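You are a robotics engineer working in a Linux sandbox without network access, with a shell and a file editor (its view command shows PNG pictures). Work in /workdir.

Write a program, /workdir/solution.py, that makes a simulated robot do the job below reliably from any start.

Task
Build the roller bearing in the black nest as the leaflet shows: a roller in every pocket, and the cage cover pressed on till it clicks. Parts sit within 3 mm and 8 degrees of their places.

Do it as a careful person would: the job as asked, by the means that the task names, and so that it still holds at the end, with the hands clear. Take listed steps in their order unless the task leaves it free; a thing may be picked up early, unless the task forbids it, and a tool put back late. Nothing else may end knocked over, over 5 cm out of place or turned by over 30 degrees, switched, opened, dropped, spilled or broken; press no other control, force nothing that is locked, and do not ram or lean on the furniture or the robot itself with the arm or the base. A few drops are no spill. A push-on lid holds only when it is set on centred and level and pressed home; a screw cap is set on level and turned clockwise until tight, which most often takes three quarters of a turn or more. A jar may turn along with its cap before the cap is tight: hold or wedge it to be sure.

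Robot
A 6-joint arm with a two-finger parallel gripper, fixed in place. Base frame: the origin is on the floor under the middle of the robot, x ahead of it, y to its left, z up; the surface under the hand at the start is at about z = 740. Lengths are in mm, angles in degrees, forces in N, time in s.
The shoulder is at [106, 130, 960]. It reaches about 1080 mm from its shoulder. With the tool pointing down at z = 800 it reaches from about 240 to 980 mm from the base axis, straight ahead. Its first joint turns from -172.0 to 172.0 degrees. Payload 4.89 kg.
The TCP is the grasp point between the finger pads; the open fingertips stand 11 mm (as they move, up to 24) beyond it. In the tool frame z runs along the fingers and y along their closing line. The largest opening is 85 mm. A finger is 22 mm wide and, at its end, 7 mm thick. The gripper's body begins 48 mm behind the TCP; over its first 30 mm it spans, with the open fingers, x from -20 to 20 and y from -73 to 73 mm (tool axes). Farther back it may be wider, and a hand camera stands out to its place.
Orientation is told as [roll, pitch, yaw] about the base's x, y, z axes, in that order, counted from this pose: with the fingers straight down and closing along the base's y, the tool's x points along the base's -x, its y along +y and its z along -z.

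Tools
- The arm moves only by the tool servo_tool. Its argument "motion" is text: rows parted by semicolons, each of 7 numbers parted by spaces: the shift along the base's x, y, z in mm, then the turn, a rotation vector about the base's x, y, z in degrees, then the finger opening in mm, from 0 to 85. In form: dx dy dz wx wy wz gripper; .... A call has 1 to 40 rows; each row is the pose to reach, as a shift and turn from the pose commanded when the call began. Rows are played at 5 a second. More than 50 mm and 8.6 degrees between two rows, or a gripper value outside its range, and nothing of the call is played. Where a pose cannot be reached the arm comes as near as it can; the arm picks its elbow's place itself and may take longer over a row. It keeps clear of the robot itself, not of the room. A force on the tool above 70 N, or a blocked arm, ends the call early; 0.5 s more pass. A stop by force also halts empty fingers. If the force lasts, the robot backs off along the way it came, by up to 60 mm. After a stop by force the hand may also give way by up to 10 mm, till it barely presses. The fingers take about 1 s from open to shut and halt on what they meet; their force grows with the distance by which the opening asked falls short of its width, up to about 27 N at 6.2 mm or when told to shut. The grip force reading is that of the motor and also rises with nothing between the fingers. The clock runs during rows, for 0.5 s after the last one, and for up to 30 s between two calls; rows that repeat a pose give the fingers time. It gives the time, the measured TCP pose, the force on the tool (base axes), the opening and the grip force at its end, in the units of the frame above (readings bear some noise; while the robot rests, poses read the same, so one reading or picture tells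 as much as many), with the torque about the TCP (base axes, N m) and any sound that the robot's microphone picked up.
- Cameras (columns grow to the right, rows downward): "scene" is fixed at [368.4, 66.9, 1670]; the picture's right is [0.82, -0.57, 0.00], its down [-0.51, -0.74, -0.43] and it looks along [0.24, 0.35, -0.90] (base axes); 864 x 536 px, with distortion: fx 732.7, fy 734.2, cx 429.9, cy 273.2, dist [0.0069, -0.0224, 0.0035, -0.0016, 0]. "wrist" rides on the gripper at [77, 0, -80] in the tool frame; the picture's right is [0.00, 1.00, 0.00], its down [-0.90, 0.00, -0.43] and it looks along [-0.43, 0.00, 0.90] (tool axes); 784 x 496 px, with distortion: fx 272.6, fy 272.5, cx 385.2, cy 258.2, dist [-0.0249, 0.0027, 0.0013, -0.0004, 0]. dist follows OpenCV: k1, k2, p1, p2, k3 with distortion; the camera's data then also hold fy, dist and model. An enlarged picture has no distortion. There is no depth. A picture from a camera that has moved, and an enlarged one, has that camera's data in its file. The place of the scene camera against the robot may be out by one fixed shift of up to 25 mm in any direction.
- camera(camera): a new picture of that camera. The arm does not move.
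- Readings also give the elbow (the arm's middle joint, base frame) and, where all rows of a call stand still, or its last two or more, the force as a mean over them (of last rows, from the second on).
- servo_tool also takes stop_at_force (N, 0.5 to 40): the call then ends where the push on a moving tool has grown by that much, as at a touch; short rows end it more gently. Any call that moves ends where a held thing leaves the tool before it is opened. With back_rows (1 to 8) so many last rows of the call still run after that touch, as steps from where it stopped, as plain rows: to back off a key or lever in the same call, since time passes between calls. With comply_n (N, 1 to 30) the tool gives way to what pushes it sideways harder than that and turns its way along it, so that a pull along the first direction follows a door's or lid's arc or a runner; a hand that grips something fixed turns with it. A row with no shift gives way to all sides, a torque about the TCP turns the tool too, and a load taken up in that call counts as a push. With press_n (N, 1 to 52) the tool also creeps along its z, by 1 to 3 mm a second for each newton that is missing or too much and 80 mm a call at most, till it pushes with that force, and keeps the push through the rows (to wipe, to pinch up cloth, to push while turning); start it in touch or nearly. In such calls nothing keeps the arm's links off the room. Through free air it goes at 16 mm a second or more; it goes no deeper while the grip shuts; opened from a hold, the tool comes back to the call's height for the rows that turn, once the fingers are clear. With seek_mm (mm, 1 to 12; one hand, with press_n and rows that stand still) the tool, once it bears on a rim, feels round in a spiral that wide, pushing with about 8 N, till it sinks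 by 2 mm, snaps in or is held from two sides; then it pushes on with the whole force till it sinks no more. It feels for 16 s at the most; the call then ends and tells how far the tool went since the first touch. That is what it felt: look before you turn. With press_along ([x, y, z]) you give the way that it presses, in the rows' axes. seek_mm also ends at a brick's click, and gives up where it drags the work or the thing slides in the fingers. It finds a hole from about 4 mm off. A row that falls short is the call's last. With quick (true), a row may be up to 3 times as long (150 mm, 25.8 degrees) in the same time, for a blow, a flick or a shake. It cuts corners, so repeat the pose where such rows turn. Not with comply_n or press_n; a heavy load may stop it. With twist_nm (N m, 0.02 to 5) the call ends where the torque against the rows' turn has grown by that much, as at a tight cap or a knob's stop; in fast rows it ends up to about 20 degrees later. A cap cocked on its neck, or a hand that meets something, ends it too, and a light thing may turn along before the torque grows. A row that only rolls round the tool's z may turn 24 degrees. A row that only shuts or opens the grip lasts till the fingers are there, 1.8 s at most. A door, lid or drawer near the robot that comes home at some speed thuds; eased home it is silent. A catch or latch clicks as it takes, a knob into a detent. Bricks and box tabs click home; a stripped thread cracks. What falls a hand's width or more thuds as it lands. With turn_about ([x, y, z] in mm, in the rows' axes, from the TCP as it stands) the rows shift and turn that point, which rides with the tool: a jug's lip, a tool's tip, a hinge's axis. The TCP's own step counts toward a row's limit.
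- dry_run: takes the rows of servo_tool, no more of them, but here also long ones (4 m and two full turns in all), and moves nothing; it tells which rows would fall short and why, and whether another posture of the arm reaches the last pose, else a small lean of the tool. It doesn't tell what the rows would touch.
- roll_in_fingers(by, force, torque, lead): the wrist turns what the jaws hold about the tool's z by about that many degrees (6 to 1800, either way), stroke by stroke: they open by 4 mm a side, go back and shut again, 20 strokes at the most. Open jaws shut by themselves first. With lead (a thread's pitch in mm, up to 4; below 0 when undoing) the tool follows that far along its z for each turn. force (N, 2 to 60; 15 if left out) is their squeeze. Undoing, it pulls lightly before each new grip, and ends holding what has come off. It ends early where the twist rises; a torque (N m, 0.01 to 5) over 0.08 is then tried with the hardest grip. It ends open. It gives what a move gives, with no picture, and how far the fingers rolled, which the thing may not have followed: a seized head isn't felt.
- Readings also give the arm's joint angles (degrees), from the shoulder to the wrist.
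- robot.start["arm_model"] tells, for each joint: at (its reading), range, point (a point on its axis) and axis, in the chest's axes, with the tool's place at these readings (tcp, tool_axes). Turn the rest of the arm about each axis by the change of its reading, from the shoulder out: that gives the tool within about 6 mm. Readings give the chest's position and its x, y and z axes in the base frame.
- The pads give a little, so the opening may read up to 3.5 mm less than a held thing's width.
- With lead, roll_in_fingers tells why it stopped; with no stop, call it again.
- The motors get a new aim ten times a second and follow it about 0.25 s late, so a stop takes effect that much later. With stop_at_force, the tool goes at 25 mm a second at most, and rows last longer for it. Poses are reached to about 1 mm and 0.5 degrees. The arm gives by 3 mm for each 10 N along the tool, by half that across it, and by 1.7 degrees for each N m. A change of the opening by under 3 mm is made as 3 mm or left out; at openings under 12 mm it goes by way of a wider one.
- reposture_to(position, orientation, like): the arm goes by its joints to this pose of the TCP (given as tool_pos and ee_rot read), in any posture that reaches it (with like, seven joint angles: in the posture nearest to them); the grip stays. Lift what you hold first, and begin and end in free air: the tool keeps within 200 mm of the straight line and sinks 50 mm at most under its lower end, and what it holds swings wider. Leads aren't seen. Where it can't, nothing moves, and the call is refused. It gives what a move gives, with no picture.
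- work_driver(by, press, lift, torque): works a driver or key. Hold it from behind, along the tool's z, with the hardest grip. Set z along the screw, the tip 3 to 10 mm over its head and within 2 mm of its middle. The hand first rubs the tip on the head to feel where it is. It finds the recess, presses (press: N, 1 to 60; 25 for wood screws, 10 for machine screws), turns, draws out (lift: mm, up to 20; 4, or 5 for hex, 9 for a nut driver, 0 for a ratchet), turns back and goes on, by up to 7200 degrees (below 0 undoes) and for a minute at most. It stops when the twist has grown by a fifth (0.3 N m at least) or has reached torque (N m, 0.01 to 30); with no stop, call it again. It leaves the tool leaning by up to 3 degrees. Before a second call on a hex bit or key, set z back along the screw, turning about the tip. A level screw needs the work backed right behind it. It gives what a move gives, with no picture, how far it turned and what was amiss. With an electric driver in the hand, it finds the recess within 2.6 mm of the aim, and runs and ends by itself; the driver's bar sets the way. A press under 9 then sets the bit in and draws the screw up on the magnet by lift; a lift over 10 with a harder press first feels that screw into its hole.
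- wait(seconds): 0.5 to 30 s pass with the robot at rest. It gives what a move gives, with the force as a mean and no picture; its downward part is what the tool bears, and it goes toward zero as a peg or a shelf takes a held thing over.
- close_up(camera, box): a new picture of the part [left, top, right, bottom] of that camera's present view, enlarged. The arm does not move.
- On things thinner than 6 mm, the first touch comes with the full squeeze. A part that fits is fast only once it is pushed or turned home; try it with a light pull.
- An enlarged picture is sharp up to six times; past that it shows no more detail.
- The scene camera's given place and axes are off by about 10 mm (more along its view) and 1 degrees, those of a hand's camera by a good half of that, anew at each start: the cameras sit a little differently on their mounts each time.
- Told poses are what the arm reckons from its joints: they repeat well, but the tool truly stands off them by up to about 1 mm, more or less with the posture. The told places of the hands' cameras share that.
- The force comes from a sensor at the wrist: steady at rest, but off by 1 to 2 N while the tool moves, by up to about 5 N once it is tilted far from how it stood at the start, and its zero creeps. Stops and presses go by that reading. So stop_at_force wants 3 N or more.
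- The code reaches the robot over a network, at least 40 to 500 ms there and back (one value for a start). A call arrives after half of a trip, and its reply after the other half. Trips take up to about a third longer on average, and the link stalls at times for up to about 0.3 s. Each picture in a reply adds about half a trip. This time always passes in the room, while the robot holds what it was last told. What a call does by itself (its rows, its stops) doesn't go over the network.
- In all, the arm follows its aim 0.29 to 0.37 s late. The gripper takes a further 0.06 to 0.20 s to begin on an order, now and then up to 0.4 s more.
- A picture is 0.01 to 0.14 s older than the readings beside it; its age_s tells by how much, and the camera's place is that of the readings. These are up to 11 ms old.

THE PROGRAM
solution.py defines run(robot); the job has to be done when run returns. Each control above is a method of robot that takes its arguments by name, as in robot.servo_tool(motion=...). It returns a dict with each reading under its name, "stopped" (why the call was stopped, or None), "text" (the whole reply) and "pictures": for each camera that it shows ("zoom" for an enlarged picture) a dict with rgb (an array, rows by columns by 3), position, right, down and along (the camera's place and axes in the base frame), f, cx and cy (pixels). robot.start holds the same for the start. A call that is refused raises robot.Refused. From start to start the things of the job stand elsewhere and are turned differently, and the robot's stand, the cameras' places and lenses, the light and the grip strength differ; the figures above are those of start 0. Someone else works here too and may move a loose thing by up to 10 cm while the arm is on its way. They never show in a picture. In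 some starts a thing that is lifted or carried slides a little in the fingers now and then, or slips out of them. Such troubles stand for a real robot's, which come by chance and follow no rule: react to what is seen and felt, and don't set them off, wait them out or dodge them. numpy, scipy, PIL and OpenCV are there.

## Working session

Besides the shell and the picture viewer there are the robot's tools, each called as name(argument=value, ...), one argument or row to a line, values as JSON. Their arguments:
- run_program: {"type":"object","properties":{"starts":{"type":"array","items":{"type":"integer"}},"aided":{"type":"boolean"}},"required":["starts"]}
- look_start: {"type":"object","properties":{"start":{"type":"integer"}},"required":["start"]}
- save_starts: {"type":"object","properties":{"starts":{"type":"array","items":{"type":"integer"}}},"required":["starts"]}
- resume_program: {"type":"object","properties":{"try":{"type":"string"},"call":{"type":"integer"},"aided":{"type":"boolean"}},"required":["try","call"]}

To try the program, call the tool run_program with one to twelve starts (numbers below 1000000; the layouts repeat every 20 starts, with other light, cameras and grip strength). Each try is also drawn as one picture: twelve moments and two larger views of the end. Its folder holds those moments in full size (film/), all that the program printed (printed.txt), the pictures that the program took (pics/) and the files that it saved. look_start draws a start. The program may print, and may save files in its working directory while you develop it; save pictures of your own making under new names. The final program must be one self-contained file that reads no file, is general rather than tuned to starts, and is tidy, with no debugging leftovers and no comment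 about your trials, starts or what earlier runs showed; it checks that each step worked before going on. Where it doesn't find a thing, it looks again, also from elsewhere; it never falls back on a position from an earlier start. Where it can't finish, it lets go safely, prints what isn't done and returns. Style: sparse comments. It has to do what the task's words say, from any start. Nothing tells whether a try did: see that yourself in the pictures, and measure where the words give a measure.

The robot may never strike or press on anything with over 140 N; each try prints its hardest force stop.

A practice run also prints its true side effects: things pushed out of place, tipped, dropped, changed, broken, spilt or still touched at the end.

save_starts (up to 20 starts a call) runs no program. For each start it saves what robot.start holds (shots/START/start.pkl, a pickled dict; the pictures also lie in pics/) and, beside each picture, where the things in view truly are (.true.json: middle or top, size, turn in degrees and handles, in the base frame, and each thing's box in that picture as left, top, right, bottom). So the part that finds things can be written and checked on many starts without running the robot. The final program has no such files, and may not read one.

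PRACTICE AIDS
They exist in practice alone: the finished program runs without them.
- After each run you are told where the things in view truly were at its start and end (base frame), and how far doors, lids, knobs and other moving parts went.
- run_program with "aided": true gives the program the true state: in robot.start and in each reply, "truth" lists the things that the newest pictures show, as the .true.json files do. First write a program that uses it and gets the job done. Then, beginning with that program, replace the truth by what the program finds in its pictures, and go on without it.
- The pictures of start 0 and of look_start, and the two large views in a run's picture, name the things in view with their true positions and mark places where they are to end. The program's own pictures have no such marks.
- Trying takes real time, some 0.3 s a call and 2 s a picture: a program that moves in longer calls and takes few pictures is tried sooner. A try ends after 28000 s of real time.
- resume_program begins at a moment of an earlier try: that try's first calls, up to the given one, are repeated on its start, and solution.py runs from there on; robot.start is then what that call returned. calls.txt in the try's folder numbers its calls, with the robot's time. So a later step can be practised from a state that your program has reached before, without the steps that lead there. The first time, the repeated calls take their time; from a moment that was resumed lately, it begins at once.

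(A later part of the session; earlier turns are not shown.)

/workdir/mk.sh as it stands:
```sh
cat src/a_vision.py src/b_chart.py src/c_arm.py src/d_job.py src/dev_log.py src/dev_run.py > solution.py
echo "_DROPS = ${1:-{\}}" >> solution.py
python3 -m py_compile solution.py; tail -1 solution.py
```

```bash
cd /workdir; cat src/b_chart.py src/c_arm.py src/dev_log.py src/dev_run.py
```

```text
# ---------------------------------------------------------------- parts

def spins(part, angle):
    return [UP * angle] if part is CAGE else []


def fit_standing(view, part, top):
    """The pose of an upright part near top, and the fit's score. It may stand higher or lower."""
    level, score = fit(view, part.edges, pose(top), level_shifts(7), spins(part, 20), 4000)
    free, free_score = fit(view, part.edges, level, sight_shifts(view, level[:3, 3], 1.5, 16), spins(part, 3), 3000)
    return (level, score) if abs(free[2, 3] - top[2]) < 3.5 else (free, free_score)


def fit_tilted(view, part, top):
    """The pose of a part that leans on something near top, and the fit's score."""
    def attempt(frame, sideways, height, lean, trials, blur):
        shifts = sight_shifts(view, frame[:3, 3], sideways, height)
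        return fit(view, part.edges, frame, shifts, [[lean, 0, 0], [0, lean, 0]] + spins(part, lean * 1.5), trials, blur)

    leans = [[0, 0, 0], *(22 * heading(np.arange(0, 360, 60.0)))]
    found = [attempt(pose(top, turn(lean)), 13, 18, 14, 5000, 2.0) for lean in leans]
    found.sort(key=lambda one: -one[1])
    return max((attempt(frame, 2, 5, 5, 3000, 1.0) for frame, _ in found[:3]), key=lambda one: one[1])


def fit_lying(view, part, middle):
    """The pose of a part that lies on its side near middle, and the fit's score."""
    def attempt(frame, reach, spin):
        sight = (frame[:3, 3] - view.eye) @ frame[:3, :3]
        return fit(view, body_edges(part, sight / np.linalg.norm(sight)), frame, level_shifts(reach), [UP * spin], 2500)

    guesses = (pose(middle, turn(UP * yaw) @ turn([0, 90, 0])) for yaw in range(0, 180, 20))
    frame, _ = max((attempt(guess, 9, 11) for guess in guesses), key=lambda one: one[1])
    frame, score = attempt(frame, 1, 3)
    return frame @ pose(UP * part.height / 2), score


def find_stray(before, after, nest):
    """The middle and the direction of the largest new thing on the nest, or None."""
    grid = Grid(nest[:3, 3], 130, 1.0)
    points = grid.level(nest[2, 3] + 25)
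    seen = before.sample(before.clear, points) * after.sample(after.clear, points) > 0.9
    change = after.sample(after.tints, points) - before.sample(before.tints, points)
    change = np.linalg.norm(change - np.median(change[seen], 0), axis=-1) * seen
    labels, _ = ndimage.label(grid.band_mean(change > 0.3, 0, 4) > 0.5)
    on_nest = np.abs((grid.xy - nest[:2, 3]) @ nest[:2, :2]).max(-1) < NEST_HALF + 2
    areas = np.bincount(labels[on_nest & (labels > 0)], minlength=1)
    if areas.max() < 45:
        return None
    cells = grid.xy[labels == areas.argmax()]
    middle = cv2.minEnclosingCircle(cells.astype(np.float32))[0]
    return at_height(middle, nest[2, 3] + 25), bearing(np.linalg.eigh(np.cov(cells.T))[1][:, 1])


# ---------------------------------------------------------------- the table

Layer = namedtuple("Layer", "thing steel brass red")


class Chart:
    """The table seen from above, pieced together from wrist pictures at three heights."""

    LEVELS = (7.0, 21.0, 27.0)

    def __init__(self, nest, ring_in):
        self.nest, self.ring_in = nest, ring_in
        self.table = nest[2, 3] - NEST_HEIGHT
        self.grid = Grid(nest[:3, 3], 570, 1.5)
        self.sums = np.zeros((len(self.LEVELS), *self.grid.xy.shape[:2], 4), np.float32)
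        self.weights = np.zeros((*self.sums.shape[:-1], 1), np.float32)

    def add(self, view, replace=True):
        for sums, weights, level in zip(self.sums, self.weights, self.LEVELS):
            points = self.grid.level(self.table + level)
            steepness = (view.eye[2] - self.table - level) / np.linalg.norm(view.eye - points, axis=-1)
            weight = ((view.sample(view.clear, points) > 0.99) * steepness ** 6)[..., None]
            keep = 1 - replace * ramp(weight, 0.05, 0.15)
            sums[:] = keep * sums + weight * view.sample(view.materials, points)
            weights[:] = keep * weights + weight
        self.update()

    def erase(self, place, radius):
        self.sums[:, self.distance(place) < radius] = 0
        self.update()

    def update(self):
        seen = self.weights > 0.02
        maps = seen * self.sums / (self.weights + 1e-6)
        self.low, self.middle, self.high = (Layer(*np.moveaxis(layer, -1, 0)) for layer in maps)
        self.unseen = ~seen[1, ..., 0]
        self.from_nest = np.abs((self.grid.xy - self.nest[:2, 3]) @ self.nest[:2, :2]).max(-1) - NEST_HALF
        holder = self.opened(~self.opened(self.low.red + self.middle.red < 1.2, 16), 12)
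        loose = (self.low.thing > 0.5) & (self.low.red < 0.5) & (self.from_nest > 25)
        solid = self.grid.band_mean(loose, 0, 6)
        self.bulky = self.opened(solid > 0.4, 48)
        self.tall = self.spread(self.bulky, 22) & (solid > 0.6)

        radius = self.distance(self.nest[:3, 3])
        core = (radius < OUTER.radius + 1) * OUTER.seat if self.ring_in else (radius < 16) * POST_HEIGHT
        on_nest = NEST_HEIGHT + np.maximum(core, (radius < RIM_RADIUS + 1) * RIM_HEIGHT)
        self.ground = self.table + np.where(self.from_nest < 1, on_nest, holder * HOLDER_HEIGHT)

    def distance(self, place):
        return np.linalg.norm(self.grid.xy - place[:2], axis=-1)

    def room(self, mask):
        """Each cell's distance from the mask."""
        return np.minimum(cv2.distanceTransform((~mask).astype(np.uint8), cv2.DIST_L2, 5), 1e4) * self.grid.step

    def spread(self, mask, by):
        return self.room(mask) <= by

    def opened(self, mask, radius):
        """The mask without its parts that are narrower than a disc of that radius."""
        return self.spread(~self.spread(~mask, radius), radius)

    def marks(self, part):
        """How much each cell looks like the middle of that part."""
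        mean, low, middle, high = self.grid.band_mean, self.low, self.middle, self.high
        if part is ROLLER:
            lying, standing, in_holder = (mean(layer.steel, 0, 5) - 3 * mean(layer.steel + self.unseen, 13, 17)
                                          for layer in (low, middle, high))
            score = np.where(mean(high.red, 8, 14) > 0.4, in_holder, np.maximum(standing, 0.7 * lying))
            return score * (mean(middle.brass, 0, 14) < 0.15)
        if part in (OUTER, INNER):
            bore = np.linalg.norm(part.edges.point[:, :2], axis=1).min()
            beside = mean(high.steel, bore - 8, bore - 3) + mean(high.steel, part.radius + 3, part.radius + 7)
            return mean(high.steel, bore + 0.5, part.radius - 0.5) - beside
        band = (mean(low.thing, 20, 28) + mean(low.brass, 20, 28)) / 2
        score = band - mean(low.thing, 0, 12) - mean(low.thing, 36, 42)
        if part is CAGE:
            return score
        band = (mean(middle.thing, 20, 28) + 2 * mean(middle.brass, 20, 28)) / 3
        return np.maximum(0.7 * score, band * mean(middle.steel, 0, 17) - mean(middle.thing, 42, 48))

    def find(self, part):
        """Places of loose parts of that kind with their scores, the likeliest first."""
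        return self.grid.peaks(self.marks(part) * ~self.bulky * (self.from_nest > 0), 0.3, 2 * part.radius)

    def top_at(self, part, place):
        """Where the top of an upright part at that place is likely to be."""
        support = self.grid.lookup(self.ground, [place])[0]
        if part is ROLLER and abs(support - self.table - HOLDER_HEIGHT) < 1:
            support = self.table + HOLDER_FLOOR
        if part is COVER and self.grid.lookup(self.middle.steel, [place])[0] > 0.5:
            support = self.table + PEDESTAL_HEIGHT
        return at_height(place, support + part.height)

    def obstacles(self, centre, reach, spared=0.0):
        """Points on the tops of the things around centre, except the low ones within spared of it."""
        distance = self.distance(centre)
        loose = (self.middle.thing > 0.5) & (self.middle.red < 0.5) & (self.from_nest > 8)
        height = np.maximum(self.ground - self.table, loose * OUTER.height) * (distance > spared)
        height[self.tall] = np.minimum(10 + 2 * self.room(~self.tall)[self.tall], 280)
        points = np.dstack([self.grid.xy, self.table + height])[::2, ::2]
        return points[((height > 0) & (distance < reach))[::2, ::2]]

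    def free_spots(self, near):
        taken = (self.low.thing + self.middle.thing > 0.5) | self.unseen | (self.from_nest < 0)
        score = np.minimum(self.room(taken), 90) - 0.15 * self.distance(near) + 100
        return [at_height(place, self.table) for place, _ in self.grid.peaks(score, 0, 50, 12)]


# ---------------------------------------------------------------- the arm

class Setback(Exception):
    """A part has slipped out of the fingers, or a move did not get through."""


class Arm:
    """Moves the tool to absolute poses, each given as a place, a yaw and a lean."""

    def __init__(self, robot):
        self.robot = robot
        self.reading = robot.start
        self.mount = np.zeros(6)
        self.lens = View(robot.start["pictures"]["wrist"])
        self.aim = self.lens.tool.copy()
        self.yaw, self.lean, self.opening = float(robot.start["ee_rot"][2]), 0.0, 85.0
        self.table = None
        self.held = None
        self.heard = ""
        model = robot.start["arm_model"]
        joints = np.array(model["point"], float)
        self.shoulder = joints[0] + robot.start["chest position"]
        across = np.array(model["axis"][1], float)
        self.offset = (joints[6] - joints[0]) @ across
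        self.span = sum(np.linalg.norm(np.cross(joints[k + 1] - joints[k], across)) for k in (2, 3))
        self.wrist_link = np.linalg.norm(np.cross(joints[6] - joints[5], UP))
        self.hand_length = joints[5][2] - model["tcp"][2]

    @property
    def place(self):
        return self.aim[:3, 3].copy()

    @property
    def gap(self):
        return self.reading["finger_gap"]

    def facing(self, place):
        """The first joint's angle for a place: the yaw at which the last joint reads zero."""
        to = np.asarray(place)[:2] - self.shoulder[:2]
        return bearing(to) - np.degrees(np.arcsin(min(1.0, self.offset / np.linalg.norm(to))))

    def wrist(self, tool):
        """The two wrist joints' places, and how much farther the arm could stretch."""
        outer = tool[:3, 3] - self.hand_length * tool[:3, 2]
        across = heading(self.facing(outer) + 90)
        link = np.cross(tool[:3, 2], across)
        inner = outer - self.wrist_link * link / np.linalg.norm(link)
        stretch = np.linalg.norm(inner - self.offset * across - self.shoulder)
        return outer, inner, min(self.span - stretch, stretch - 170)

    def reaches(self, place, yaw, lean=0.0, spare=15.0):
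        return self.wrist(pose(place, tool_axes(yaw, lean)))[2] >= spare and abs(yaw - self.facing(place)) <= 150

    def within_reach(self, place, yaw, lean=0.0):
        """The place, drawn in towards the robot as far as the arm needs."""
        inward = at_height(self.shoulder - place, 0) / apart(self.shoulder, place)
        steps = (place + shift * inward for shift in sorted(range(-150, 400, 10), key=abs))
        return next((step for step in steps if self.reaches(step, yaw, lean)), place)

    def move(self, place=None, yaw=None, lean=None, opening=None, step=45.0, rest=0, touch=None):
        """Goes straight to the pose. Returns True if the force rose by touch (N) on the way."""
        start = np.r_[self.place, self.yaw, self.lean]
        goal = np.r_[self.place if place is None else place,
                     self.yaw if yaw is None else yaw, self.lean if lean is None else lean]
        if opening is not None:
            self.opening = float(np.clip(opening, 0, 85))
        change = goal - start
        count = int(np.ceil(max(np.linalg.norm(change[:3]) / step, np.linalg.norm(change[3:]) / 7.0, 1)))
        speeds = np.ones(count) if count < 3 or touch else np.r_[0.3, 0.7, np.ones(count - 1), 0.7, 0.3]
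        shares = np.r_[np.cumsum(speeds) / speeds.sum(), np.ones(rest)]
        for first in range(0, len(shares), 40):
            if self.play(start + shares[first:first + 40, None] * change, touch):
                return True
        return False

    def play(self, states, touch):
        frames = [pose(state[:3], tool_axes(*state[3:])) for state in states]
        rows = []
        for frame in frames:
            spin = Rotation.from_matrix(frame[:3, :3] @ self.aim[:3, :3].T).as_rotvec(degrees=True)
            rows.append(" ".join(f"{v:.3f}" for v in (*(frame[:3, 3] - self.place), *spin, self.opening)))
        extra = {"stop_at_force": touch} if touch else {}
        self.reading = self.robot.servo_tool(motion="; ".join(rows), **extra)
        self.heard += str(self.reading.get("heard") or "")
        stopped = self.reading["stopped"]
        if stopped or apart(self.reading["tool_pos"], states[-1]) > 6:
            self.adopt_reading(states)
        else:
            self.aim, (self.yaw, self.lean) = frames[-1], states[-1][3:]
        if self.held and (self.gap < self.held - 3.5 or (stopped and "left the tool" in stopped)):
            self.held = None
            raise Setback("the part slipped out")
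        if stopped and "left the tool" in stopped:
            return self.play(self.rest_of(states), touch)
        if stopped and not touch or apart(self.place, states[-1]) > 6 and not stopped:
            raise Setback(f"the arm did not get through ({stopped or 'out of reach'})")
        return bool(stopped)

    def adopt_reading(self, states):
        axes = Rotation.from_euler("xyz", self.reading["ee_rot"], degrees=True).as_matrix() @ tool_axes(0)
        self.aim = pose(self.reading["tool_pos"], axes)
        turned = [np.trace(tool_axes(*state[3:]).T @ axes) for state in states]
        near = states[int(np.argmax(turned))][3]
        self.yaw = near + wrap(bearing(axes[:3, 1]) - 90 - near)
        self.lean = float(np.degrees(np.arcsin(-axes[2, 0])))

    def rest_of(self, states):
        here = np.r_[self.place, self.yaw, self.lean]
        return states[int(np.argmin(np.linalg.norm(states - here, axis=1))):]

    def look(self, place=None, radius=None):
        """A wrist picture; with a place, enlarged to show that much around it."""
        if place is None:
            picture = self.robot.camera(camera="wrist")["pictures"]["wrist"]
        else:
            self.lens.told = self.aim @ pose(CAMERA_AT, CAMERA_AXES.T)
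            self.lens.remount(self.mount)
            rim = radius * heading(np.arange(0.0, 360, 30))
            pixels = self.lens.project(np.vstack([place + rim, place + rim - UP * min(radius, 20)]))
            size = np.array(self.lens.rgb.shape[1::-1])
            middle = (pixels.min(0) + pixels.max(0)) / 2
            half = np.clip((pixels.max(0) - pixels.min(0)) / 2, size / 12, size / 2)
            middle = np.clip(middle, half, size - half)
            box = [int(v) for v in np.r_[middle - half, middle + half]]
            picture = self.robot.close_up(camera="wrist", box=box)["pictures"]["zoom"]
        view = View(picture, self.mount, self.gap, self.table)
        # The camera's told place is the finer reading of where the tool stands.
        miss = view.tool[:3, 3] - self.place
        self.aim[:3, 3] += miss * (0.35 if np.linalg.norm(miss) < 1.5 else 0.8)
        slant = Rotation.from_matrix(view.tool[:3, :3] @ self.aim[:3, :3].T).as_rotvec(degrees=True)
        self.aim[:3, :3] = turn(0.35 * slant) @ self.aim[:3, :3]
        return view


import pickle as _pickle
_LOG = []
class _Spy:
    def __init__(s, robot): s._r = robot; s.start = robot.start; s.Refused = robot.Refused; s.n = 0; s.last = robot.start; s.truth = robot.start.get('truth')
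    def __getattr__(s, name):
        f = getattr(s._r, name)
        def call(**kw):
            r = f(**kw); s.n += 1
            if r.get('truth'): s.truth = r['truth']
            if 'tool_pos' in r: s.last = r
            if r.get('stopped') or r.get('heard'): _LINES.append('   [%d] %s %s %s heard=%s' % (s.n, str(r.get('stopped'))[:60], r.get('tool_pos'), r.get('contact_force'), r.get('heard')))
            for cam, p in r.get('pictures', {}).items():
                _LOG.append(dict(n=s.n, cam=cam, pic={k: v for k, v in p.items() if k != 'rgb'}, gap=s.last['finger_gap'], tool_pos=s.last['tool_pos'], ee_rot=s.last['ee_rot'], truth=r.get('truth'), tag=_TAG[0]))
            return r
        return call
_TAG = ['']
def _dump(**extra): _pickle.dump(dict(log=_LOG, **extra), open('log.pkl', 'wb'))

_LINES = []
def DEBUG(*a):
    def f(x):
        if isinstance(x, np.ndarray): return '[' + ' '.join('%.1f' % v for v in x.ravel()) + ']'
        if isinstance(x, (float, np.floating)): return '%.2f' % x
        if isinstance(x, (tuple, list)): return '(' + ' '.join(f(v) for v in x) + ')'
        return str(x)
    _LINES.append('%d/p%d t=%.0f ' % (_SPY[0].n, len(_LOG), _SPY[0].last.get('time_s', 0)) + ' '.join(f(x) for x in a))
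_SPY = [None]
def _drops(job, table):
    rng = np.random.default_rng(int(abs(job.robot.start['pictures']['wrist']['rgb'].astype(int).sum())))
    carry = job.carry; left = dict(table); last = [None]
    def dropping(part, grip, seat):
        arm = job.arm; spec = left.get(part.name)
        if spec and spec[0] > 0 and apart(arm.place, seat) > 60 and rng.random() < spec[1]:
            left[part.name] = (spec[0] - 1, *spec[1:])
            g = job.upright(part, grip, at_height(seat, job.floor + CARRY_HEIGHT + part.height))
            d = min(rng.uniform(*spec[2]), apart(arm.place, g.place) - 5); u = (g.place - arm.place) / np.linalg.norm(g.place - arm.place)
            v = min(25.0, 4 + d / 2)
            arm.move(g.place - (d + 3.5 * v) * u, g.yaw, g.lean); w = arm.gap; arm.held = None
            rows = '; '.join('%.2f %.2f 0 0 0 0 %.1f' % (*(u[:2] * v * k), arm.opening if k < 3 else min(85, w + 16)) for k in range(1, 6))
            r = job.robot.servo_tool(motion=rows); arm.reading = r; arm.aim[:3, 3] = r['tool_pos']; arm.opening = min(85, w + 16)
            DEBUG('INDUCED DROP', part.name, d)
            raise Setback('induced')
        carry(part, grip, seat)
    job.carry = dropping
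def run(robot):
    import traceback
    robot = _SPY[0] = _Spy(robot); job = Job(robot)
    _drops(job, _DROPS)
    try:
        job.run(); print('finished', robot.n, job.undone())
    except Exception as e:
        print('FAILED', repr(e), robot.n); _LINES.append(traceback.format_exc())
    open('debug.txt', 'w').write('\n'.join(_LINES) + '\n')
    _dump(mount=job.arm.mount, nest=job.nest, table=job.arm.table)
```

```bash
cd /workdir; sed -n 1,420p src/d_job.py
```

```text
# ---------------------------------------------------------------- grasps

class Grasp(namedtuple("Grasp", "place yaw lean cost")):
    @property
    def tool(self):
        return pose(self.place, tool_axes(self.yaw, self.lean))


def pinch(point, width, yaw, lean, along_pad=0.0, cost=0.0):
    """The grasp whose fingertips end at point, along_pad from their middle towards the camera."""
    return Grasp(point - tool_axes(yaw, lean) @ [along_pad, 0, tip_reach(width)], yaw, lean, cost)


def top_grasps(part, frame):
    """Grasps from above across a standing or tilted part; the cage is taken on a prong."""
    top, axis = frame[:3, 3], frame[:3, 2]
    yaws = bearing(frame[:3, 0]) + 10 + np.arange(0, 360, 20.0) if part is CAGE else bearing(axis) + np.arange(0, 360, 7.5)
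    for yaw in yaws:
        for lean in range(-42, 43, 3):
            slant, roll, _ = np.degrees(np.arcsin(np.clip(-axis @ tool_axes(yaw, lean), -1, 1)))
            if abs(roll) < 5 and abs(slant) < 29:
                along_pad = np.clip(slant / 2, -5, 5)
                depth = part.depth - (FINGER_HALF - abs(along_pad)) * abs(np.sin(np.radians(slant)))
                yield pinch(top - depth * axis, 2 * part.radius, yaw, lean, along_pad, 0.4 * abs(slant) + abs(roll))


def end_grasp(part, frame, yaw, lean):
    """The slanted grasp near a cylinder's top that clears the table both lying and standing."""
    return pinch(apply(frame, -UP * 8.5), 2 * part.radius, yaw, lean, -4.7)


def tip_points(gap):
    half, tip = gap / 2, tip_reach(gap)
    return np.array([(x, side * y, z) for x in np.linspace(-FINGER_HALF, FINGER_HALF, 5) for side in (-1, 1)
                     for y, z in ((half, tip), (half + 4, tip), (half + 7.5, tip), (half + 14, tip - 3))])


def crowding(tool, gap, points, margin=9.0):
    """How badly the hand at that pose comes within margin of the points; 0 if it is clear."""
    local = apply(np.linalg.inv(tool), points)
    distance = np.full(len(points), margin)
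    for box in finger_boxes(gap) + HAND_BOXES:
        low, high = np.transpose(box)
        distance = np.minimum(distance, np.linalg.norm(local - np.clip(local, low, high), axis=1))
    return float(np.sqrt(((margin - distance) ** 2).sum()))


def wide_of(width):
    return min(width + 14, 85)


# ---------------------------------------------------------------- the job

ORDER = (OUTER, CAGE, INNER, ROLLER, COVER)
LYING_LEAN, STANDING_LEAN = -52.0, 38.0


class Job:
    def __init__(self, robot):
        self.robot = robot
        self.arm = Arm(robot)
        self.floor = TABLE_Z + NEST_HEIGHT
        self.nest = self.chart = self.overview = None
        self.ahead = 0.0
        self.missing = {part: POCKETS if part is ROLLER else 1 for part in ORDER}
        self.empty_pockets = []
        self.clicked = False

    @property
    def centre(self):
        return self.nest[:3, 3].copy()

    def run(self):
        scene = View(self.robot.start["pictures"]["scene"])
        self.calibrate(self.find_nest(nest_candidates(scene, self.floor))[:3, 3])
        self.survey()
        self.inspect()
        for part in ORDER:
            self.install(part)
        self.press_cover()

    def undone(self):
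        return ([f"{count} x {part.name} to be seated" for part, count in self.missing.items() if count]
                + ["the cover to be pressed till it clicks"] * (not self.clicked))

    # ------------------------------------------------------------ getting to know the table

    def find_nest(self, guesses):
        """Looks for the nest at the guesses, then all around. Returns its pose."""
        arm, facing = self.arm, self.arm.facing(self.arm.place)
        around = [arm.shoulder + 550 * heading(facing + spin) for spin in (0, 40, -40, 80, -80)]
        for guess in guesses + around:
            self.look_down(guess, 300)
            view = arm.look()
            for near in nest_candidates(view, self.floor):
                self.look_down(near, 300)
                self.look_down(near, 200)
                close = arm.look(near, 110)
                frame, score = fit_nest(close, near)
                DEBUG('nest', frame[:3, 3], score)
                if score > 0.35:
                    arm.table = view.table
                    return pose(close.slide(frame[:3, 3], self.floor), turn(UP * bearing(frame[:3, 0])))
        raise Trouble("the black nest was not found")

    def look_down(self, place, height):
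        arm, yaw = self.arm, self.arm.facing(place)
        self.rise(height)
        arm.move(arm.within_reach(at_height(place, self.floor + height), yaw), yaw, 0)

    def calibrate(self, near):
        """Finds the wrist camera's true mount and the nest's pose from five views of the nest."""
        arm = self.arm
        for _ in range(3):
            yaw = arm.facing(near)
            views, frames = [], []
            for side, spin in ((45, 0), (-45, 0), (0, 110), (0, 0), (0, -110)):
                arm.move(at_height(near + side * heading(yaw + 90), self.floor + 85), yaw + spin, rest=1)
                view = arm.look(near, 72)
                frame, score = fit_nest(view, near)
                if score > 0.4:
                    views.append(view)
                    frames.append(frame)
                    near = frame[:3, 3]
            if len(views) >= 4:
                mount, nest, error = solve_mount(views, frames, self.floor)
                DEBUG('mount', mount, nest[:3, 3], error)
                if error < 0.2:
                    arm.mount, self.nest = mount, nest
                    self.ahead = bearing(near) + wrap(bearing(nest[:3, 0]) - bearing(near), 90)
                    return
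            near = self.find_nest([near])[:3, 3]
        raise Trouble("the nest could not be measured")

    def survey(self, shift=0.0):
        """Charts the table from six places around the nest."""
        arm, ahead = self.arm, self.ahead
        chart = Chart(self.nest, not self.missing[OUTER])
        self.rise(150)
        for forward, left in ((30, 0), (30, 270), (-140, 270), (-140, 0), (-140, -240), (30, -240)):
            place = self.centre + (forward - abs(shift)) * heading(ahead) + (left + 2 * shift) * heading(ahead + 90)
            arm.move(arm.within_reach(place + UP * 180, ahead), ahead, 0, 85)
            chart.add(arm.look(), replace=False)
        self.chart = chart

    # ------------------------------------------------------------ moving about

    def rise(self, height):
        if self.arm.place[2] < self.floor + height - 1:
            self.arm.move(at_height(self.arm.place, self.floor + height), step=20 if self.arm.held else 45)

    def travel(self, place, yaw, lean, opening=None):
        """Goes to a pose above the low things, with a bend towards the robot if tall ones are in the way."""
        arm = self.arm
        self.rise(min(place[2] - self.floor, 85))
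        start, goal = np.r_[arm.place, arm.yaw, arm.lean], np.r_[place, yaw, lean]
        middle, step = (start + goal) / 2, 30 if arm.held else 45
        points = self.chart.obstacles(middle, apart(start, goal) / 2 + 300)
        points = points[points[:, 2] > self.floor + 35][::5]

        def risk(bend):
            via = middle - np.r_[bend * heading(self.ahead), 0, 0]
            states = np.r_[np.linspace(start, via, 5)[1:], np.linspace(via, goal, 5)[1:-1]]
            return sum(crowding(pose(s[:3], tool_axes(*s[3:])), 85, points) for s in states) + bend / 20, bend, via

        _, bend, via = min(risk(bend) for bend in (0, 50, 100, 150))
        if bend and arm.reaches(via[:3], *via[3:]):
            DEBUG('bend', bend)
            arm.move(via[:3], *via[3:], opening, step)
        arm.move(place, yaw, lean, opening, step, rest=1)

    def hover(self, grasp, opening=85):
        self.travel(at_height(grasp.place, max(grasp.place[2] + 60, self.floor + 85)), grasp.yaw, grasp.lean, opening)

    def choose(self, grasps, width, centre, spared, most_rise):
        """The reachable grasp with the most room, raised by at most most_rise to clear the ground; or None."""
        arm, chart = self.arm, self.chart
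        facing = arm.facing(centre)
        points = chart.obstacles(centre, 300, spared)
        tips = np.vstack([tip_points(width), tip_points(wide_of(width))])
        grasps = [Grasp(g.place, facing + wrap(g.yaw - facing), g.lean, g.cost + 0.03 * abs(wrap(g.yaw - facing)))
                  for g in grasps]
        best = None
        for grasp in sorted(grasps, key=lambda g: g.cost):
            if best and best.cost <= grasp.cost:
                break
            lowest = apply(grasp.tool, tips)
            rise = max(0.0, (chart.grid.lookup(chart.ground, lowest) + 1.1 - lowest[:, 2]).max())
            if rise <= most_rise and all(arm.reaches(grasp.place + UP * up, grasp.yaw, grasp.lean) for up in (0, 80)):
                grasp = grasp._replace(place=grasp.place + UP * rise)
                near = points[points[:, 2] > lowest[:, 2].min() - 1]
                cost = grasp.cost + 2 * rise + crowding(grasp.tool, wide_of(width), near)
                if not best or cost < best.cost:
                    best = grasp._replace(cost=cost)
        DEBUG('choose', centre, best)
        return best

    def close_on(self, grasp, width, slack=3.0):
        """Goes down to the grasp and shuts the fingers. True if they hold something of that width."""
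        arm = self.arm
        if apart(grasp.place, arm.place) > 1.5:
            arm.move(at_height(grasp.place, arm.place[2]))
        if arm.move(grasp.place, step=3, touch=6):
            DEBUG('touched', arm.place - grasp.place)
            arm.move(arm.place + UP * 1.2)
        if arm.place[2] < grasp.place[2] + 4:
            arm.move(opening=0 if slack > 3 else width - 12, rest=2)
            DEBUG('gap', arm.gap)
            if abs(arm.gap + 0.5 - width) < slack:
                arm.held = arm.gap
                return True
            arm.move(opening=wide_of(width), rest=2)
        self.rise(85)
        return False

    def release(self, clearance=8.0):
        arm = self.arm
        arm.held = None
        arm.move(opening=arm.gap + clearance, rest=2)
        self.rise(85)

    # ------------------------------------------------------------ picking

    def fetch(self, part):
        """Finds and picks up a part. Returns its pose in the tool's frame."""
        for shift in (0, 30, -50, 70, None):
            tried = []
            for _ in range(10):
                found = [(place, score) for place, score in self.chart.find(part)
                         if sum(apart(place, other) < 10 for other in tried) < 1 + (score > 0.5)]
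                if not found:
                    break
                sure = [place for place, score in found if score > 0.8]
                place = min(sure, key=lambda p: apart(p, self.centre)) if sure else found[0][0]
                tried.append(place)
                grip = self.pick(part, self.chart.top_at(part, place))
                if grip is not None:
                    return grip
            if shift is not None:
                self.survey(shift)
        raise Trouble(f"no {part.name} could be picked up")

    def pick(self, part, top, charted=True):
        """Tries to take the part near top. Returns its pose in the tool's frame, or None."""
        arm, chart, width = self.arm, self.chart, 2 * part.radius
        spared = part.radius + (10 if part is COVER else 5)
        grasp = self.choose(top_grasps(part, pose(top)), width, top, spared, np.inf)
        if grasp is None:
            return None
        self.hover(grasp)
        chart.add(arm.look())
        if charted:
            places = [place for place, _ in chart.find(part) if apart(place, top) < 15]
            if not places:
                return None
            top = chart.top_at(part, places[0])
        frame = self.locate(part, top)
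        if frame is None:
            return None
        if tilt(frame) > 60:
            self.stand_up(part, frame)
            return None
        grasp = self.choose(top_grasps(part, frame), width, frame[:3, 3], spared, part.depth - 2.5)
        return self.take(part, frame, grasp) if grasp else None

    def locate(self, part, top):
        view = self.arm.look(top - UP * part.height / 3, part.radius + 20)
        frame, score = fit_standing(view, part, top)
        DEBUG('standing', part.name, top, frame[:3, 3] - top, score)
        if part is not ROLLER:
            tilted, tilted_score = fit(view, part.edges, frame, sight_shifts(view, top, 1, 3), np.diag([8, 8, 2]), 3000)
            if tilted_score < 0.5:
                tilted, tilted_score = fit_tilted(view, part, top)
            DEBUG('tilted', tilted[:3, 3] - top, tilt(tilted), tilted_score)
            if tilted_score > score + 0.08:
                frame, score = tilted, tilted_score
        if score > 0.4:
            return frame
        if part in (ROLLER, INNER, OUTER):
            rest = self.chart.grid.lookup(self.chart.ground, [top])[0] + part.radius
            frame, score = fit_lying(view, part, view.slide(top - UP * (4 if part is ROLLER else 0), rest))
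            DEBUG('lying', frame[:3, 3], bearing(frame[:3, 2]), score)
            if score > 0.29:
                return frame
        return None

    def take(self, part, frame, grasp):
        """Looks once more from just above the part, grips it and lifts it. Returns its pose in the tool's frame."""
        arm, width = self.arm, 2 * part.radius
        if abs(grasp.yaw - arm.yaw) + abs(grasp.lean - arm.lean) > 20:
            self.hover(grasp)
        height = part.depth + 14 + part.radius * abs(np.sin(np.radians(tilt(frame))))
        arm.move(grasp.place + UP * height, grasp.yaw, grasp.lean, wide_of(width), step=25, rest=1)
        view = arm.look(frame[:3, 3], part.radius + 12)
        if tilt(frame) > 60:
            fresh, score = fit_lying(view, part, apply(frame, -UP * part.height / 2))
            if fresh[:3, 2] @ frame[:3, 2] < 0:
                fresh = flipped(part, fresh)
        else:
            fresh, score = fit(view, part.edges, frame, level_shifts(4), spins(part, 3), 2500)
        DEBUG('again', fresh[:3, 3] - frame[:3, 3], score)
        if score < (0.29 if tilt(frame) > 60 else 0.36) or fresh[:3, 2] @ frame[:3, 2] < 0.99:
            self.rise(85)
            return None
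        grasp = grasp._replace(place=grasp.place + fresh[:3, 3] - frame[:3, 3])
        if not self.close_on(grasp, width):
            return None
        grip = np.linalg.inv(pose(at_height(grasp.place, arm.place[2]), grasp.tool[:3, :3])) @ fresh
        self.chart.erase(apply(frame, -UP * part.height / 2), np.hypot(part.radius, part.height / 2) + 5)
        lift = self.floor + CARRY_HEIGHT + part.height - frame[2, 3] if tilt(frame) < 60 else 60
        arm.move(arm.place + UP * max(lift, 25), step=15)
        return grip

    # ------------------------------------------------------------ parts that have fallen over

    def stand_up(self, part, frame):
        """Stands a lying cylinder on a free spot, or first moves it to where the hand can lean."""
        width, middle = 2 * part.radius, apply(frame, -UP * part.height / 2)
        ends = {round(bearing(end[:3, 2])): end for end in (frame, flipped(part, frame))}
        grasps = [end_grasp(part, end, yaw, LYING_LEAN) for yaw, end in ends.items()]
        grasp = self.choose(grasps, width, middle, part.radius + part.height * 0.8, 1.5)
        if grasp is None or grasp.cost > 9:
            self.shift_aside(part, middle, bearing(frame[:3, 2]))
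            return
        end = min(ends.items(), key=lambda item: abs(wrap(item[0] - grasp.yaw)))[1]
        grip = self.take(part, end, grasp)
        if grip is None:
            return
        spot, yaw = self.free_spot(part, [STANDING_LEAN])
        place = spot + UP * 0.3 - tool_axes(yaw, STANDING_LEAN) @ apply(grip, -UP * part.height)
        self.set_down(Grasp(place, yaw, STANDING_LEAN, 0), spot)

    def shift_aside(self, part, middle, direction):
        """Takes a cylinder from above, however it lies, and lays it on a free spot."""
        options = []
        for width, across, cost in ((2 * part.radius, 0, 0), (part.height, 90, 6)):
            grasps = (pinch(middle - UP * 4.5, width, direction + across + spin, lean, along_pad, cost + abs(along_pad) / 2 + abs(lean) / 2)
                      for spin in (0, 180) for lean in range(-24, 25, 6) for along_pad in (0, -7, 7))
            grasp = self.choose(grasps, width, middle, part.radius + part.height / 2, 4.0)
            if grasp:
                options.append((grasp.cost, width, across, grasp))
        if not options:
            return
        _, width, across, grasp = min(options)
        self.hover(grasp, wide_of(width))
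        self.arm.move(grasp.place + UP * (part.radius + 22), step=25)
        if self.close_on(grasp, width, slack=9):
            self.chart.erase(middle, np.hypot(part.radius, part.height / 2) + 5)
            self.lay_aside(part, across)

    def free_spot(self, part, leans):
        """A place on the table and a yaw with room for the hand at each of the leans."""
        arm, width = self.arm, 2 * part.radius
        options = []
        for spot in self.chart.free_spots(arm.place):
            points = self.chart.obstacles(spot, 300)[::3]
            for spin in range(-120, 121, 30):
                yaw = arm.facing(spot) + spin
                grasps = [pinch(spot + UP * 8, width, yaw, lean) for lean in leans]
                if all(arm.reaches(g.place + UP * up, yaw, g.lean, 25) for g in grasps for up in (0, 80)):
                    cost = sum(crowding(g.tool, wide_of(width), points, 20) for g in grasps)
                    options.append((cost + 0.03 * abs(spin) + 0.02 * apart(spot, arm.place), tuple(spot), yaw))
        if not options:
            raise Trouble("there is no free spot on the table")
        cost, spot, yaw = min(options)
        DEBUG('spot', spot, yaw, cost)
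        return np.array(spot), yaw

    def lay_aside(self, part, across=0.0):
        """Puts down what the fingers hold, by touch."""
        arm = self.arm
        self.rise(75)
        spot, yaw = self.free_spot(part, [LYING_LEAN, STANDING_LEAN])
        yaw = min((yaw + across, yaw - across), key=lambda y: abs(y - arm.facing(spot)))
        place = pinch(spot, arm.gap, yaw, arm.lean).place
        place[2] -= apply(pose(place, tool_axes(yaw, arm.lean)), tip_points(arm.gap))[:, 2].min() - spot[2] - 1.2
        self.set_down(Grasp(place, yaw, arm.lean, 0), spot)

    def set_down(self, grasp, spot):
        arm = self.arm
        self.travel(at_height(grasp.place, self.floor + 75), grasp.yaw, grasp.lean)
        if not arm.move(grasp.place + UP * 26, step=5, touch=8):
            arm.move(grasp.place, step=2, touch=4)
        DEBUG('set down', arm.place - grasp.place)
        self.release(10)
        self.travel(arm.within_reach(at_height(spot, self.floor + 100), grasp.yaw), grasp.yaw, 0, 85)
        self.chart.add(arm.look())

    # ------------------------------------------------------------ placing

    def install(self, part):
        """Seats all parts of one kind, making up for slips."""
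        setbacks = 0
        while self.missing[part]:
            missing, before = self.missing[part], self.overview
            self.attempt(part, lambda: self.insert(part, self.fetch(part)))
            for retry in range(4):
                stray = self.missing[part] >= missing and find_stray(before, self.overview, self.nest)
                DEBUG('state', part.name, self.missing[part], stray)
                if not stray:
                    break
                self.attempt(part, lambda: self.recover(part, *stray, retry))
            setbacks += self.missing[part] >= missing
            if setbacks > 8:
                raise Trouble(f"the {part.name} would not go in")

    def attempt(self, part, action):
        try:
            action()
        except Setback as setback:
            DEBUG('SETBACK', setback, self.arm.place)
            self.let_go(part)
        self.inspect(part)

    def let_go(self, part=ROLLER):
        if self.arm.held:
            try:
                self.lay_aside(part)
```

```bash
cd /workdir; sed -n 421,900p src/d_job.py
```

```text
            except Setback:
                pass
        self.rise(85)

    def recover(self, part, place, direction, retry):
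        """Deals with a part that has landed on the nest instead of in its seat."""
        if part is ROLLER:
            height = OUTER.seat + 5 if apart(place, self.centre) < 40 else ROLLER.radius
            self.shift_aside(part, self.overview.slide(place, self.floor + height), direction + 45 * retry)
        else:
            grip = self.pick(part, self.overview.slide(place, self.floor + part.height + 14), charted=False)
            if grip is not None:
                self.insert(part, grip)

    def seat(self, part):
        """Where the top of the held part belongs; for a roller, in the nearest empty pocket."""
        tops = self.empty_pockets if part is ROLLER else [self.centre + UP * part.seat]
        return min(tops, key=lambda top: apart(top, self.arm.place))

    def insert(self, part, grip):
        arm = self.arm
        seat = self.seat(part)
        for force, offset in ((7, (0, 0)), (10, (0, 0)), (10, (1.5, 0)), (10, (-1.5, 0)), (10, (0, 1.2)), (10, (0, -1.2))):
            self.carry(part, grip, seat)
            if not self.nest_in_place(arm.look()):
                self.inspect()
                seat = self.seat(part)
                self.carry(part, grip, seat)
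            grip = self.in_hand(part, grip)
            if grip is None:
                break
            place, yaw, lean, _ = self.upright(part, grip, seat + turn(UP * arm.yaw)[:, :2] @ offset + UP * 0.5)
            lowest = apply(pose(place, tool_axes(yaw, lean)), tip_points(arm.gap))[:, 2].min()
            place[2] += max(0, self.floor + (RIM_HEIGHT + 2 if part is OUTER else OUTER.seat + 1.2) - lowest)
            if apart(place, arm.place) > 0.5 or abs(lean - arm.lean) > 0.5:
                arm.move(at_height(place, arm.place[2]), lean=lean)
            stopped = arm.move(place, step=2, touch=force)
            DEBUG('insert', part.name, place, stopped, arm.place[2] - place[2])
            if arm.place[2] < place[2] + 2.5:
                self.release()
                return
        self.lay_aside(part)

    def upright(self, part, grip, top):
        """The tool's pose that holds the part upright with its top there."""
        yaw, lean = self.arm.facing(self.centre), np.degrees(np.arctan2(-grip[0, 2], -grip[2, 2]))
        return Grasp(top - UP * part.height - tool_axes(yaw, lean) @ apply(grip, -UP * part.height), yaw, lean, 0)

    def carry(self, part, grip, seat):
        self.travel(*self.upright(part, grip, at_height(seat, self.floor + CARRY_HEIGHT + part.height))[:3])

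    def in_hand(self, part, grip):
        """The held part's pose in the tool's frame after any slide, or None if it is held badly."""
        view = self.arm.look(apply(self.arm.aim @ grip, -UP * part.height / 3), part.radius + 12)
        x, y, z = view.tool[:3, :3].T
        edges = join([part.edges, circle(part.radius, 0.9 - part.height, 0, -45, 120)])
        spin = [3 * z] if part is CAGE else []
        _, still = fit(view, edges, view.tool @ grip, [0.8 * x, 0.8 * y, 0.8 * z], [y] + spin)
        frame, score = fit(view, edges, view.tool @ grip, [6 * x, y, 9 * z], [16 * y, 3 * x] + spin, 8000)
        now = np.linalg.inv(view.tool) @ frame
        DEBUG('in hand', part.name, still, now[:3, 3] - grip[:3, 3], Rotation.from_matrix(now[:3, :3] @ grip[:3, :3].T).as_rotvec(degrees=True), score)
        if max(still, score) < 0.33:
            return None
        return now if score > still + 0.06 else grip

    def press(self, part, force, spin=0.0):
        """Presses on the part's top with both fingertips. Returns what was heard."""
        arm, gap = self.arm, 2 * part.radius - (17 if part is COVER else 9)
        place = self.centre + UP * (part.seat + tip_reach(gap))
        self.travel(place + UP * 30, arm.facing(self.centre) + spin, 0, gap)
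        arm.heard = ""
        if not arm.move(place + UP * 4, step=3, touch=6):
            arm.move(place - UP * force * 0.8, step=1, touch=force)
        DEBUG('press', arm.reading['tool_pos'], arm.heard)
        self.rise(85)
        return arm.heard

    def press_cover(self):
        for force, spin in ((28, 0), (38, 90), (40, 45)):
            heard = self.press(COVER, force, spin)
            self.inspect(COVER)
            if self.missing[COVER]:
                self.install(COVER)
            elif "snap" in heard or "click" in heard:
                self.clicked = True
                return

    # ------------------------------------------------------------ checking

    def nest_in_place(self, view):
        """Whether the nest is where it was; a small shift is taken over."""
        inside = NEST_EDGES if self.missing[OUTER] else join([PLATE_EDGES, moved(OUTER.edges, pose(UP * OUTER.seat))])
        frame, score = fit(view, inside, self.nest, level_shifts(4), [UP * 3])
        DEBUG('nest check', frame[:3, 3] - self.centre, bearing(frame[:3, 0]) - bearing(self.nest[:3, 0]), score)
        if score > 0.3 and apart(frame[:3, 3], self.centre) > 1.8:
            self.nest = self.chart.nest = frame
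            return False
        return score > 0.3

    def inspect(self, part=None):
        """Looks straight down into the nest and notes whether the part is seated and which pockets are empty."""
        arm = self.arm
        for doubt in range(4):
            yaw = arm.facing(self.centre)
            place = arm.within_reach(self.centre + CAMERA_AT[0] * heading(yaw) + UP * 85, yaw)
            self.travel(place, yaw, 0, None if arm.held else 85)
            self.overview = arm.look()
            if self.nest_in_place(self.overview):
                break
            if doubt % 2:
                self.nest = self.chart.nest = self.find_nest([self.centre])
        view = arm.look(self.centre + UP * OUTER.seat, 46)
        if part not in (None, ROLLER):
            top = self.centre + UP * part.seat
            frame, score = fit(view, part.edges, pose(top), sight_shifts(view, top, 2.5, 5), spins(part, 20), 3000)
            DEBUG('seated', part.name, frame[:3, 3] - top, score)
            self.missing[part] = int(score < 0.48 or abs(frame[2, 3] - top[2]) > (2.6 if part is COVER else 1.8))
        if not self.missing[INNER] and self.missing[COVER] and part is not COVER:
            self.read_pockets(view)
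        self.chart.ring_in = not self.missing[OUTER]
        if not arm.held:
            self.chart.add(self.overview)

    def read_pockets(self, view):
        cage, score = fit(view, prong_edges(), pose(self.centre + UP * CAGE.seat), level_shifts(1.5), [UP * 20], 3000)
        disc = np.vstack([radius * heading(np.arange(0, 360, 30.0)) for radius in (1.5, 3, 4.2)])
        self.empty_pockets, seated = [], 0
        log = []
        for k in range(POCKETS):
            top = self.centre + UP * ROLLER.seat + PITCH_RADIUS * heading(bearing(cage[:3, 0]) + (k + 0.5) * 360 / POCKETS)
            _, match = fit(view, ROLLER.edges, pose(top), sight_shifts(view, top, 1.3, 4), trials=500)
            brass = view.sample(view.materials, (top + disc)[None])[0, :, 2].mean()
            if brass > 0.3 and match < 0.4:
                self.empty_pockets.append(top)
            elif match > 0.3:
                seated += 1
            log.append('%.2f/%.1f' % (match, brass))
        DEBUG('pockets', cage[:3, 3] - self.centre, bearing(cage[:3, 0]), score, ' '.join(log))
        self.missing[ROLLER] = POCKETS - seated
```

```bash
cd /workdir; sh mk.sh; ls runs
```

```text
_DROPS = {}
002_start4
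003_start4
004_start4
005_start4
006_start2
007_start1
007_start25
008_start42
008_start46
008_start48
008_start52
008_start55
008_start57
008_start61
008_start79
009_start25
009_start3
009_start42
009_start46
009_start55
009_start7
```

run_program(
  starts=[1,3,46,61],
  aided=true,
)

```text
start 1: the program ran to its end; ended at 583 s after 284 calls; force stops 0; side effects: none; picture: runs/010_start1/film.png
truly, at the start (base frame, mm): outer ring middle [574.0, 720.0, 753.0], turned -175.0 degrees; inner ring middle [651.0, 476.0, 753.0], turned 83.0 degrees; brass cage middle [524.0, 559.0, 752.0], turned -68.0 degrees; steel roller middle [435.0, 443.0, 750.0], turned 88.0 degrees; steel roller middle [523.0, 186.0, 746.0], turned 66.0 degrees; steel roller middle [706.0, 262.0, 750.0], turned -60.0 degrees; steel roller middle [552.0, 109.0, 757.0], turned 157.0 degrees; steel roller middle [450.0, 341.0, 750.0], turned -70.0 degrees; steel roller middle [727.0, 329.0, 750.0], turned -53.0 degrees; steel roller middle [543.0, 447.0, 750.0], turned -142.0 degrees; steel roller middle [587.0, 268.0, 750.0], turned 55.0 degrees; steel roller middle [674.0, 325.0, 750.0], turned 5.0 degrees; brass cage cover middle [662.0, 581.0, 760.0], turned -76.0 degrees
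truly, at the end (base frame, mm): outer ring middle [587.0, 360.0, 773.0], turned 161.0 degrees; inner ring middle [587.0, 360.0, 773.0], turned 74.0 degrees; brass cage middle [587.0, 360.0, 772.0], turned -107.0 degrees; steel roller middle [586.0, 384.0, 773.0], turned 79.0 degrees; steel roller middle [602.0, 380.0, 773.0], turned -49.0 degrees; steel roller middle [597.0, 337.0, 773.0], turned -42.0 degrees; steel roller middle [566.0, 347.0, 773.0], turned 98.0 degrees; steel roller middle [563.0, 363.0, 773.0], turned -65.0 degrees; steel roller middle [611.0, 366.0, 773.0], turned -35.0 degrees; steel roller middle [570.0, 378.0, 773.0], turned 165.0 degrees; steel roller middle [580.0, 336.0, 773.0], turned 32.0 degrees; steel roller middle [609.0, 349.0, 773.0], turned 10.0 degrees; brass cage cover middle [587.0, 360.0, 787.0], turned -91.0 degrees; bearing nest middle [587.0, 360.0, 761.0], turned -90.0 degrees; leaflet middle [857.0, 360.0, 873.0], turned -91.0 degrees; ring pedestal middle [662.0, 581.0, 750.0], turned -76.0 degrees
finished 284 []

start 3: the program ran to its end; ended at 510 s after 280 calls; force stops 0; side effects: none; picture: runs/010_start3/film.png
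truly, at the start (base frame, mm): outer ring middle [536.0, 436.0, 753.0], turned 91.0 degrees; inner ring middle [510.0, 555.0, 753.0], turned -97.0 degrees; brass cage middle [673.0, 442.0, 752.0], turned -91.0 degrees; steel roller middle [742.0, 463.0, 750.0], turned -135.0 degrees; steel roller middle [387.0, 295.0, 750.0], turned -90.0 degrees; steel roller middle [607.0, 221.0, 750.0], turned 22.0 degrees; steel roller middle [737.0, 389.0, 750.0], turned -7.0 degrees; steel roller middle [556.0, 44.0, 750.0], turned -57.0 degrees; steel roller middle [421.0, 288.0, 750.0], turned -30.0 degrees; steel roller middle [615.0, 479.0, 750.0], turned -176.0 degrees; steel roller middle [731.0, 116.0, 750.0], turned 128.0 degrees; steel roller middle [671.0, 0.0, 750.0], turned 37.0 degrees; brass cage cover middle [673.0, 559.0, 760.0], turned -87.0 degrees
truly, at the end (base frame, mm): outer ring middle [587.0, 310.0, 773.0], turned 79.0 degrees; inner ring middle [587.0, 310.0, 773.0], turned -116.0 degrees; brass cage middle [587.0, 310.0, 772.0], turned -92.0 degrees; steel roller middle [597.0, 332.0, 773.0], turned -150.0 degrees; steel roller middle [566.0, 323.0, 773.0], turned -93.0 degrees; steel roller middle [586.0, 286.0, 773.0], turned -31.0 degrees; steel roller middle [609.0, 322.0, 773.0], turned -21.0 degrees; steel roller middle [570.0, 292.0, 773.0], turned 30.0 degrees; steel roller middle [563.0, 307.0, 773.0], turned -44.0 degrees; steel roller middle [580.0, 334.0, 773.0], turned 161.0 degrees; steel roller middle [602.0, 290.0, 773.0], turned 135.0 degrees; steel roller middle [611.0, 305.0, 773.0], turned 65.0 degrees; brass cage cover middle [587.0, 310.0, 787.0], turned -108.0 degrees; bearing nest middle [587.0, 310.0, 761.0], turned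 -90.0 degrees; leaflet middle [872.0, 271.0, 873.0], turned -91.0 degrees; roller holder middle [607.0, 120.0, 747.0], turned -90.0 degrees
finished 280 []

start 46: the program ran to its end; ended at 452 s after 288 calls; force stops 0; side effects: none; picture: runs/010_start46/film.png
truly, at the start (base frame, mm): outer ring middle [340.0, 508.0, 753.0], turned -173.0 degrees; inner ring middle [376.0, 723.0, 753.0], turned -4.0 degrees; brass cage middle [646.0, 722.0, 752.0], turned -16.0 degrees; steel roller middle [625.0, 501.0, 750.0], turned 161.0 degrees; steel roller middle [510.0, 474.0, 750.0], turned -169.0 degrees; steel roller middle [730.0, 725.0, 750.0], turned -25.0 degrees; steel roller middle [394.0, 678.0, 750.0], turned 77.0 degrees; steel roller middle [625.0, 431.0, 750.0], turned 179.0 degrees; steel roller middle [572.0, 672.0, 750.0], turned -108.0 degrees; steel roller middle [522.0, 711.0, 750.0], turned 11.0 degrees; steel roller middle [457.0, 744.0, 750.0], turned 103.0 degrees; steel roller middle [793.0, 652.0, 750.0], turned 33.0 degrees; brass cage cover middle [186.0, 633.0, 760.0], turned -16.0 degrees; bearing nest middle [490.0, 587.0, 761.0], turned 0.0 degrees; ring pedestal middle [186.0, 633.0, 750.0], turned -16.0 degrees
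truly, at the end (base frame, mm): outer ring middle [490.0, 587.0, 773.0], turned -175.0 degrees; inner ring middle [491.0, 587.0, 773.0], turned -20.0 degrees; brass cage middle [490.0, 587.0, 772.0], turned -28.0 degrees; steel roller middle [512.0, 575.0, 773.0], turned 164.0 degrees; steel roller middle [500.0, 564.0, 773.0], turned -173.0 degrees; steel roller middle [514.0, 592.0, 773.0], turned -21.0 degrees; steel roller middle [474.0, 605.0, 773.0], turned 76.0 degrees; steel roller middle [483.0, 563.0, 773.0], turned -171.0 degrees; steel roller middle [506.0, 606.0, 773.0], turned -106.0 degrees; steel roller middle [489.0, 611.0, 773.0], turned 14.0 degrees; steel roller middle [466.0, 590.0, 773.0], turned 74.0 degrees; steel roller middle [470.0, 574.0, 773.0], turned 27.0 degrees; brass cage cover middle [490.0, 587.0, 787.0], turned -3.0 degrees; bearing nest middle [490.0, 587.0, 761.0], turned 0.0 degrees; roller holder middle [680.0, 607.0, 747.0], turned 0.0 degrees; leaflet middle [478.0, 880.0, 873.0], turned 0.0 degrees
finished 288 []

start 61: the program ran to its end; ended at 593 s after 315 calls; force stops 0; side effects: none; picture: runs/010_start61/film.png
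truly, at the start (base frame, mm): outer ring middle [574.0, 720.0, 753.0], turned -175.0 degrees; inner ring middle [651.0, 476.0, 753.0], turned 83.0 degrees; brass cage middle [524.0, 559.0, 752.0], turned -68.0 degrees; steel roller middle [435.0, 443.0, 750.0], turned 88.0 degrees; steel roller middle [523.0, 186.0, 746.0], turned 66.0 degrees; steel roller middle [706.0, 262.0, 750.0], turned -60.0 degrees; steel roller middle [552.0, 109.0, 757.0], turned 157.0 degrees; steel roller middle [450.0, 341.0, 750.0], turned -70.0 degrees; steel roller middle [727.0, 329.0, 750.0], turned -53.0 degrees; steel roller middle [543.0, 447.0, 750.0], turned -142.0 degrees; steel roller middle [587.0, 268.0, 750.0], turned 55.0 degrees; steel roller middle [674.0, 325.0, 750.0], turned 5.0 degrees; brass cage cover middle [662.0, 581.0, 760.0], turned -76.0 degrees; bearing nest middle [587.0, 360.0, 761.0], turned -90.0 degrees
truly, at the end (base frame, mm): outer ring middle [587.0, 360.0, 773.0], turned 161.0 degrees; inner ring middle [587.0, 360.0, 773.0], turned 71.0 degrees; brass cage middle [587.0, 360.0, 772.0], turned -89.0 degrees; steel roller middle [566.0, 372.0, 773.0], turned 72.0 degrees; steel roller middle [595.0, 383.0, 773.0], turned -28.0 degrees; steel roller middle [608.0, 373.0, 773.0], turned -44.0 degrees; steel roller middle [571.0, 341.0, 773.0], turned -159.0 degrees; steel roller middle [563.0, 355.0, 773.0], turned -73.0 degrees; steel roller middle [603.0, 342.0, 773.0], turned -36.0 degrees; steel roller middle [578.0, 383.0, 773.0], turned 165.0 degrees; steel roller middle [587.0, 336.0, 773.0], turned 36.0 degrees; steel roller middle [611.0, 356.0, 773.0], turned 9.0 degrees; brass cage cover middle [587.0, 360.0, 787.0], turned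 -91.0 degrees; bearing nest middle [587.0, 360.0, 761.0], turned -90.0 degrees; leaflet middle [857.0, 360.0, 873.0], turned -91.0 degrees; ring pedestal middle [662.0, 581.0, 750.0], turned -76.0 degrees
finished 315 []
```

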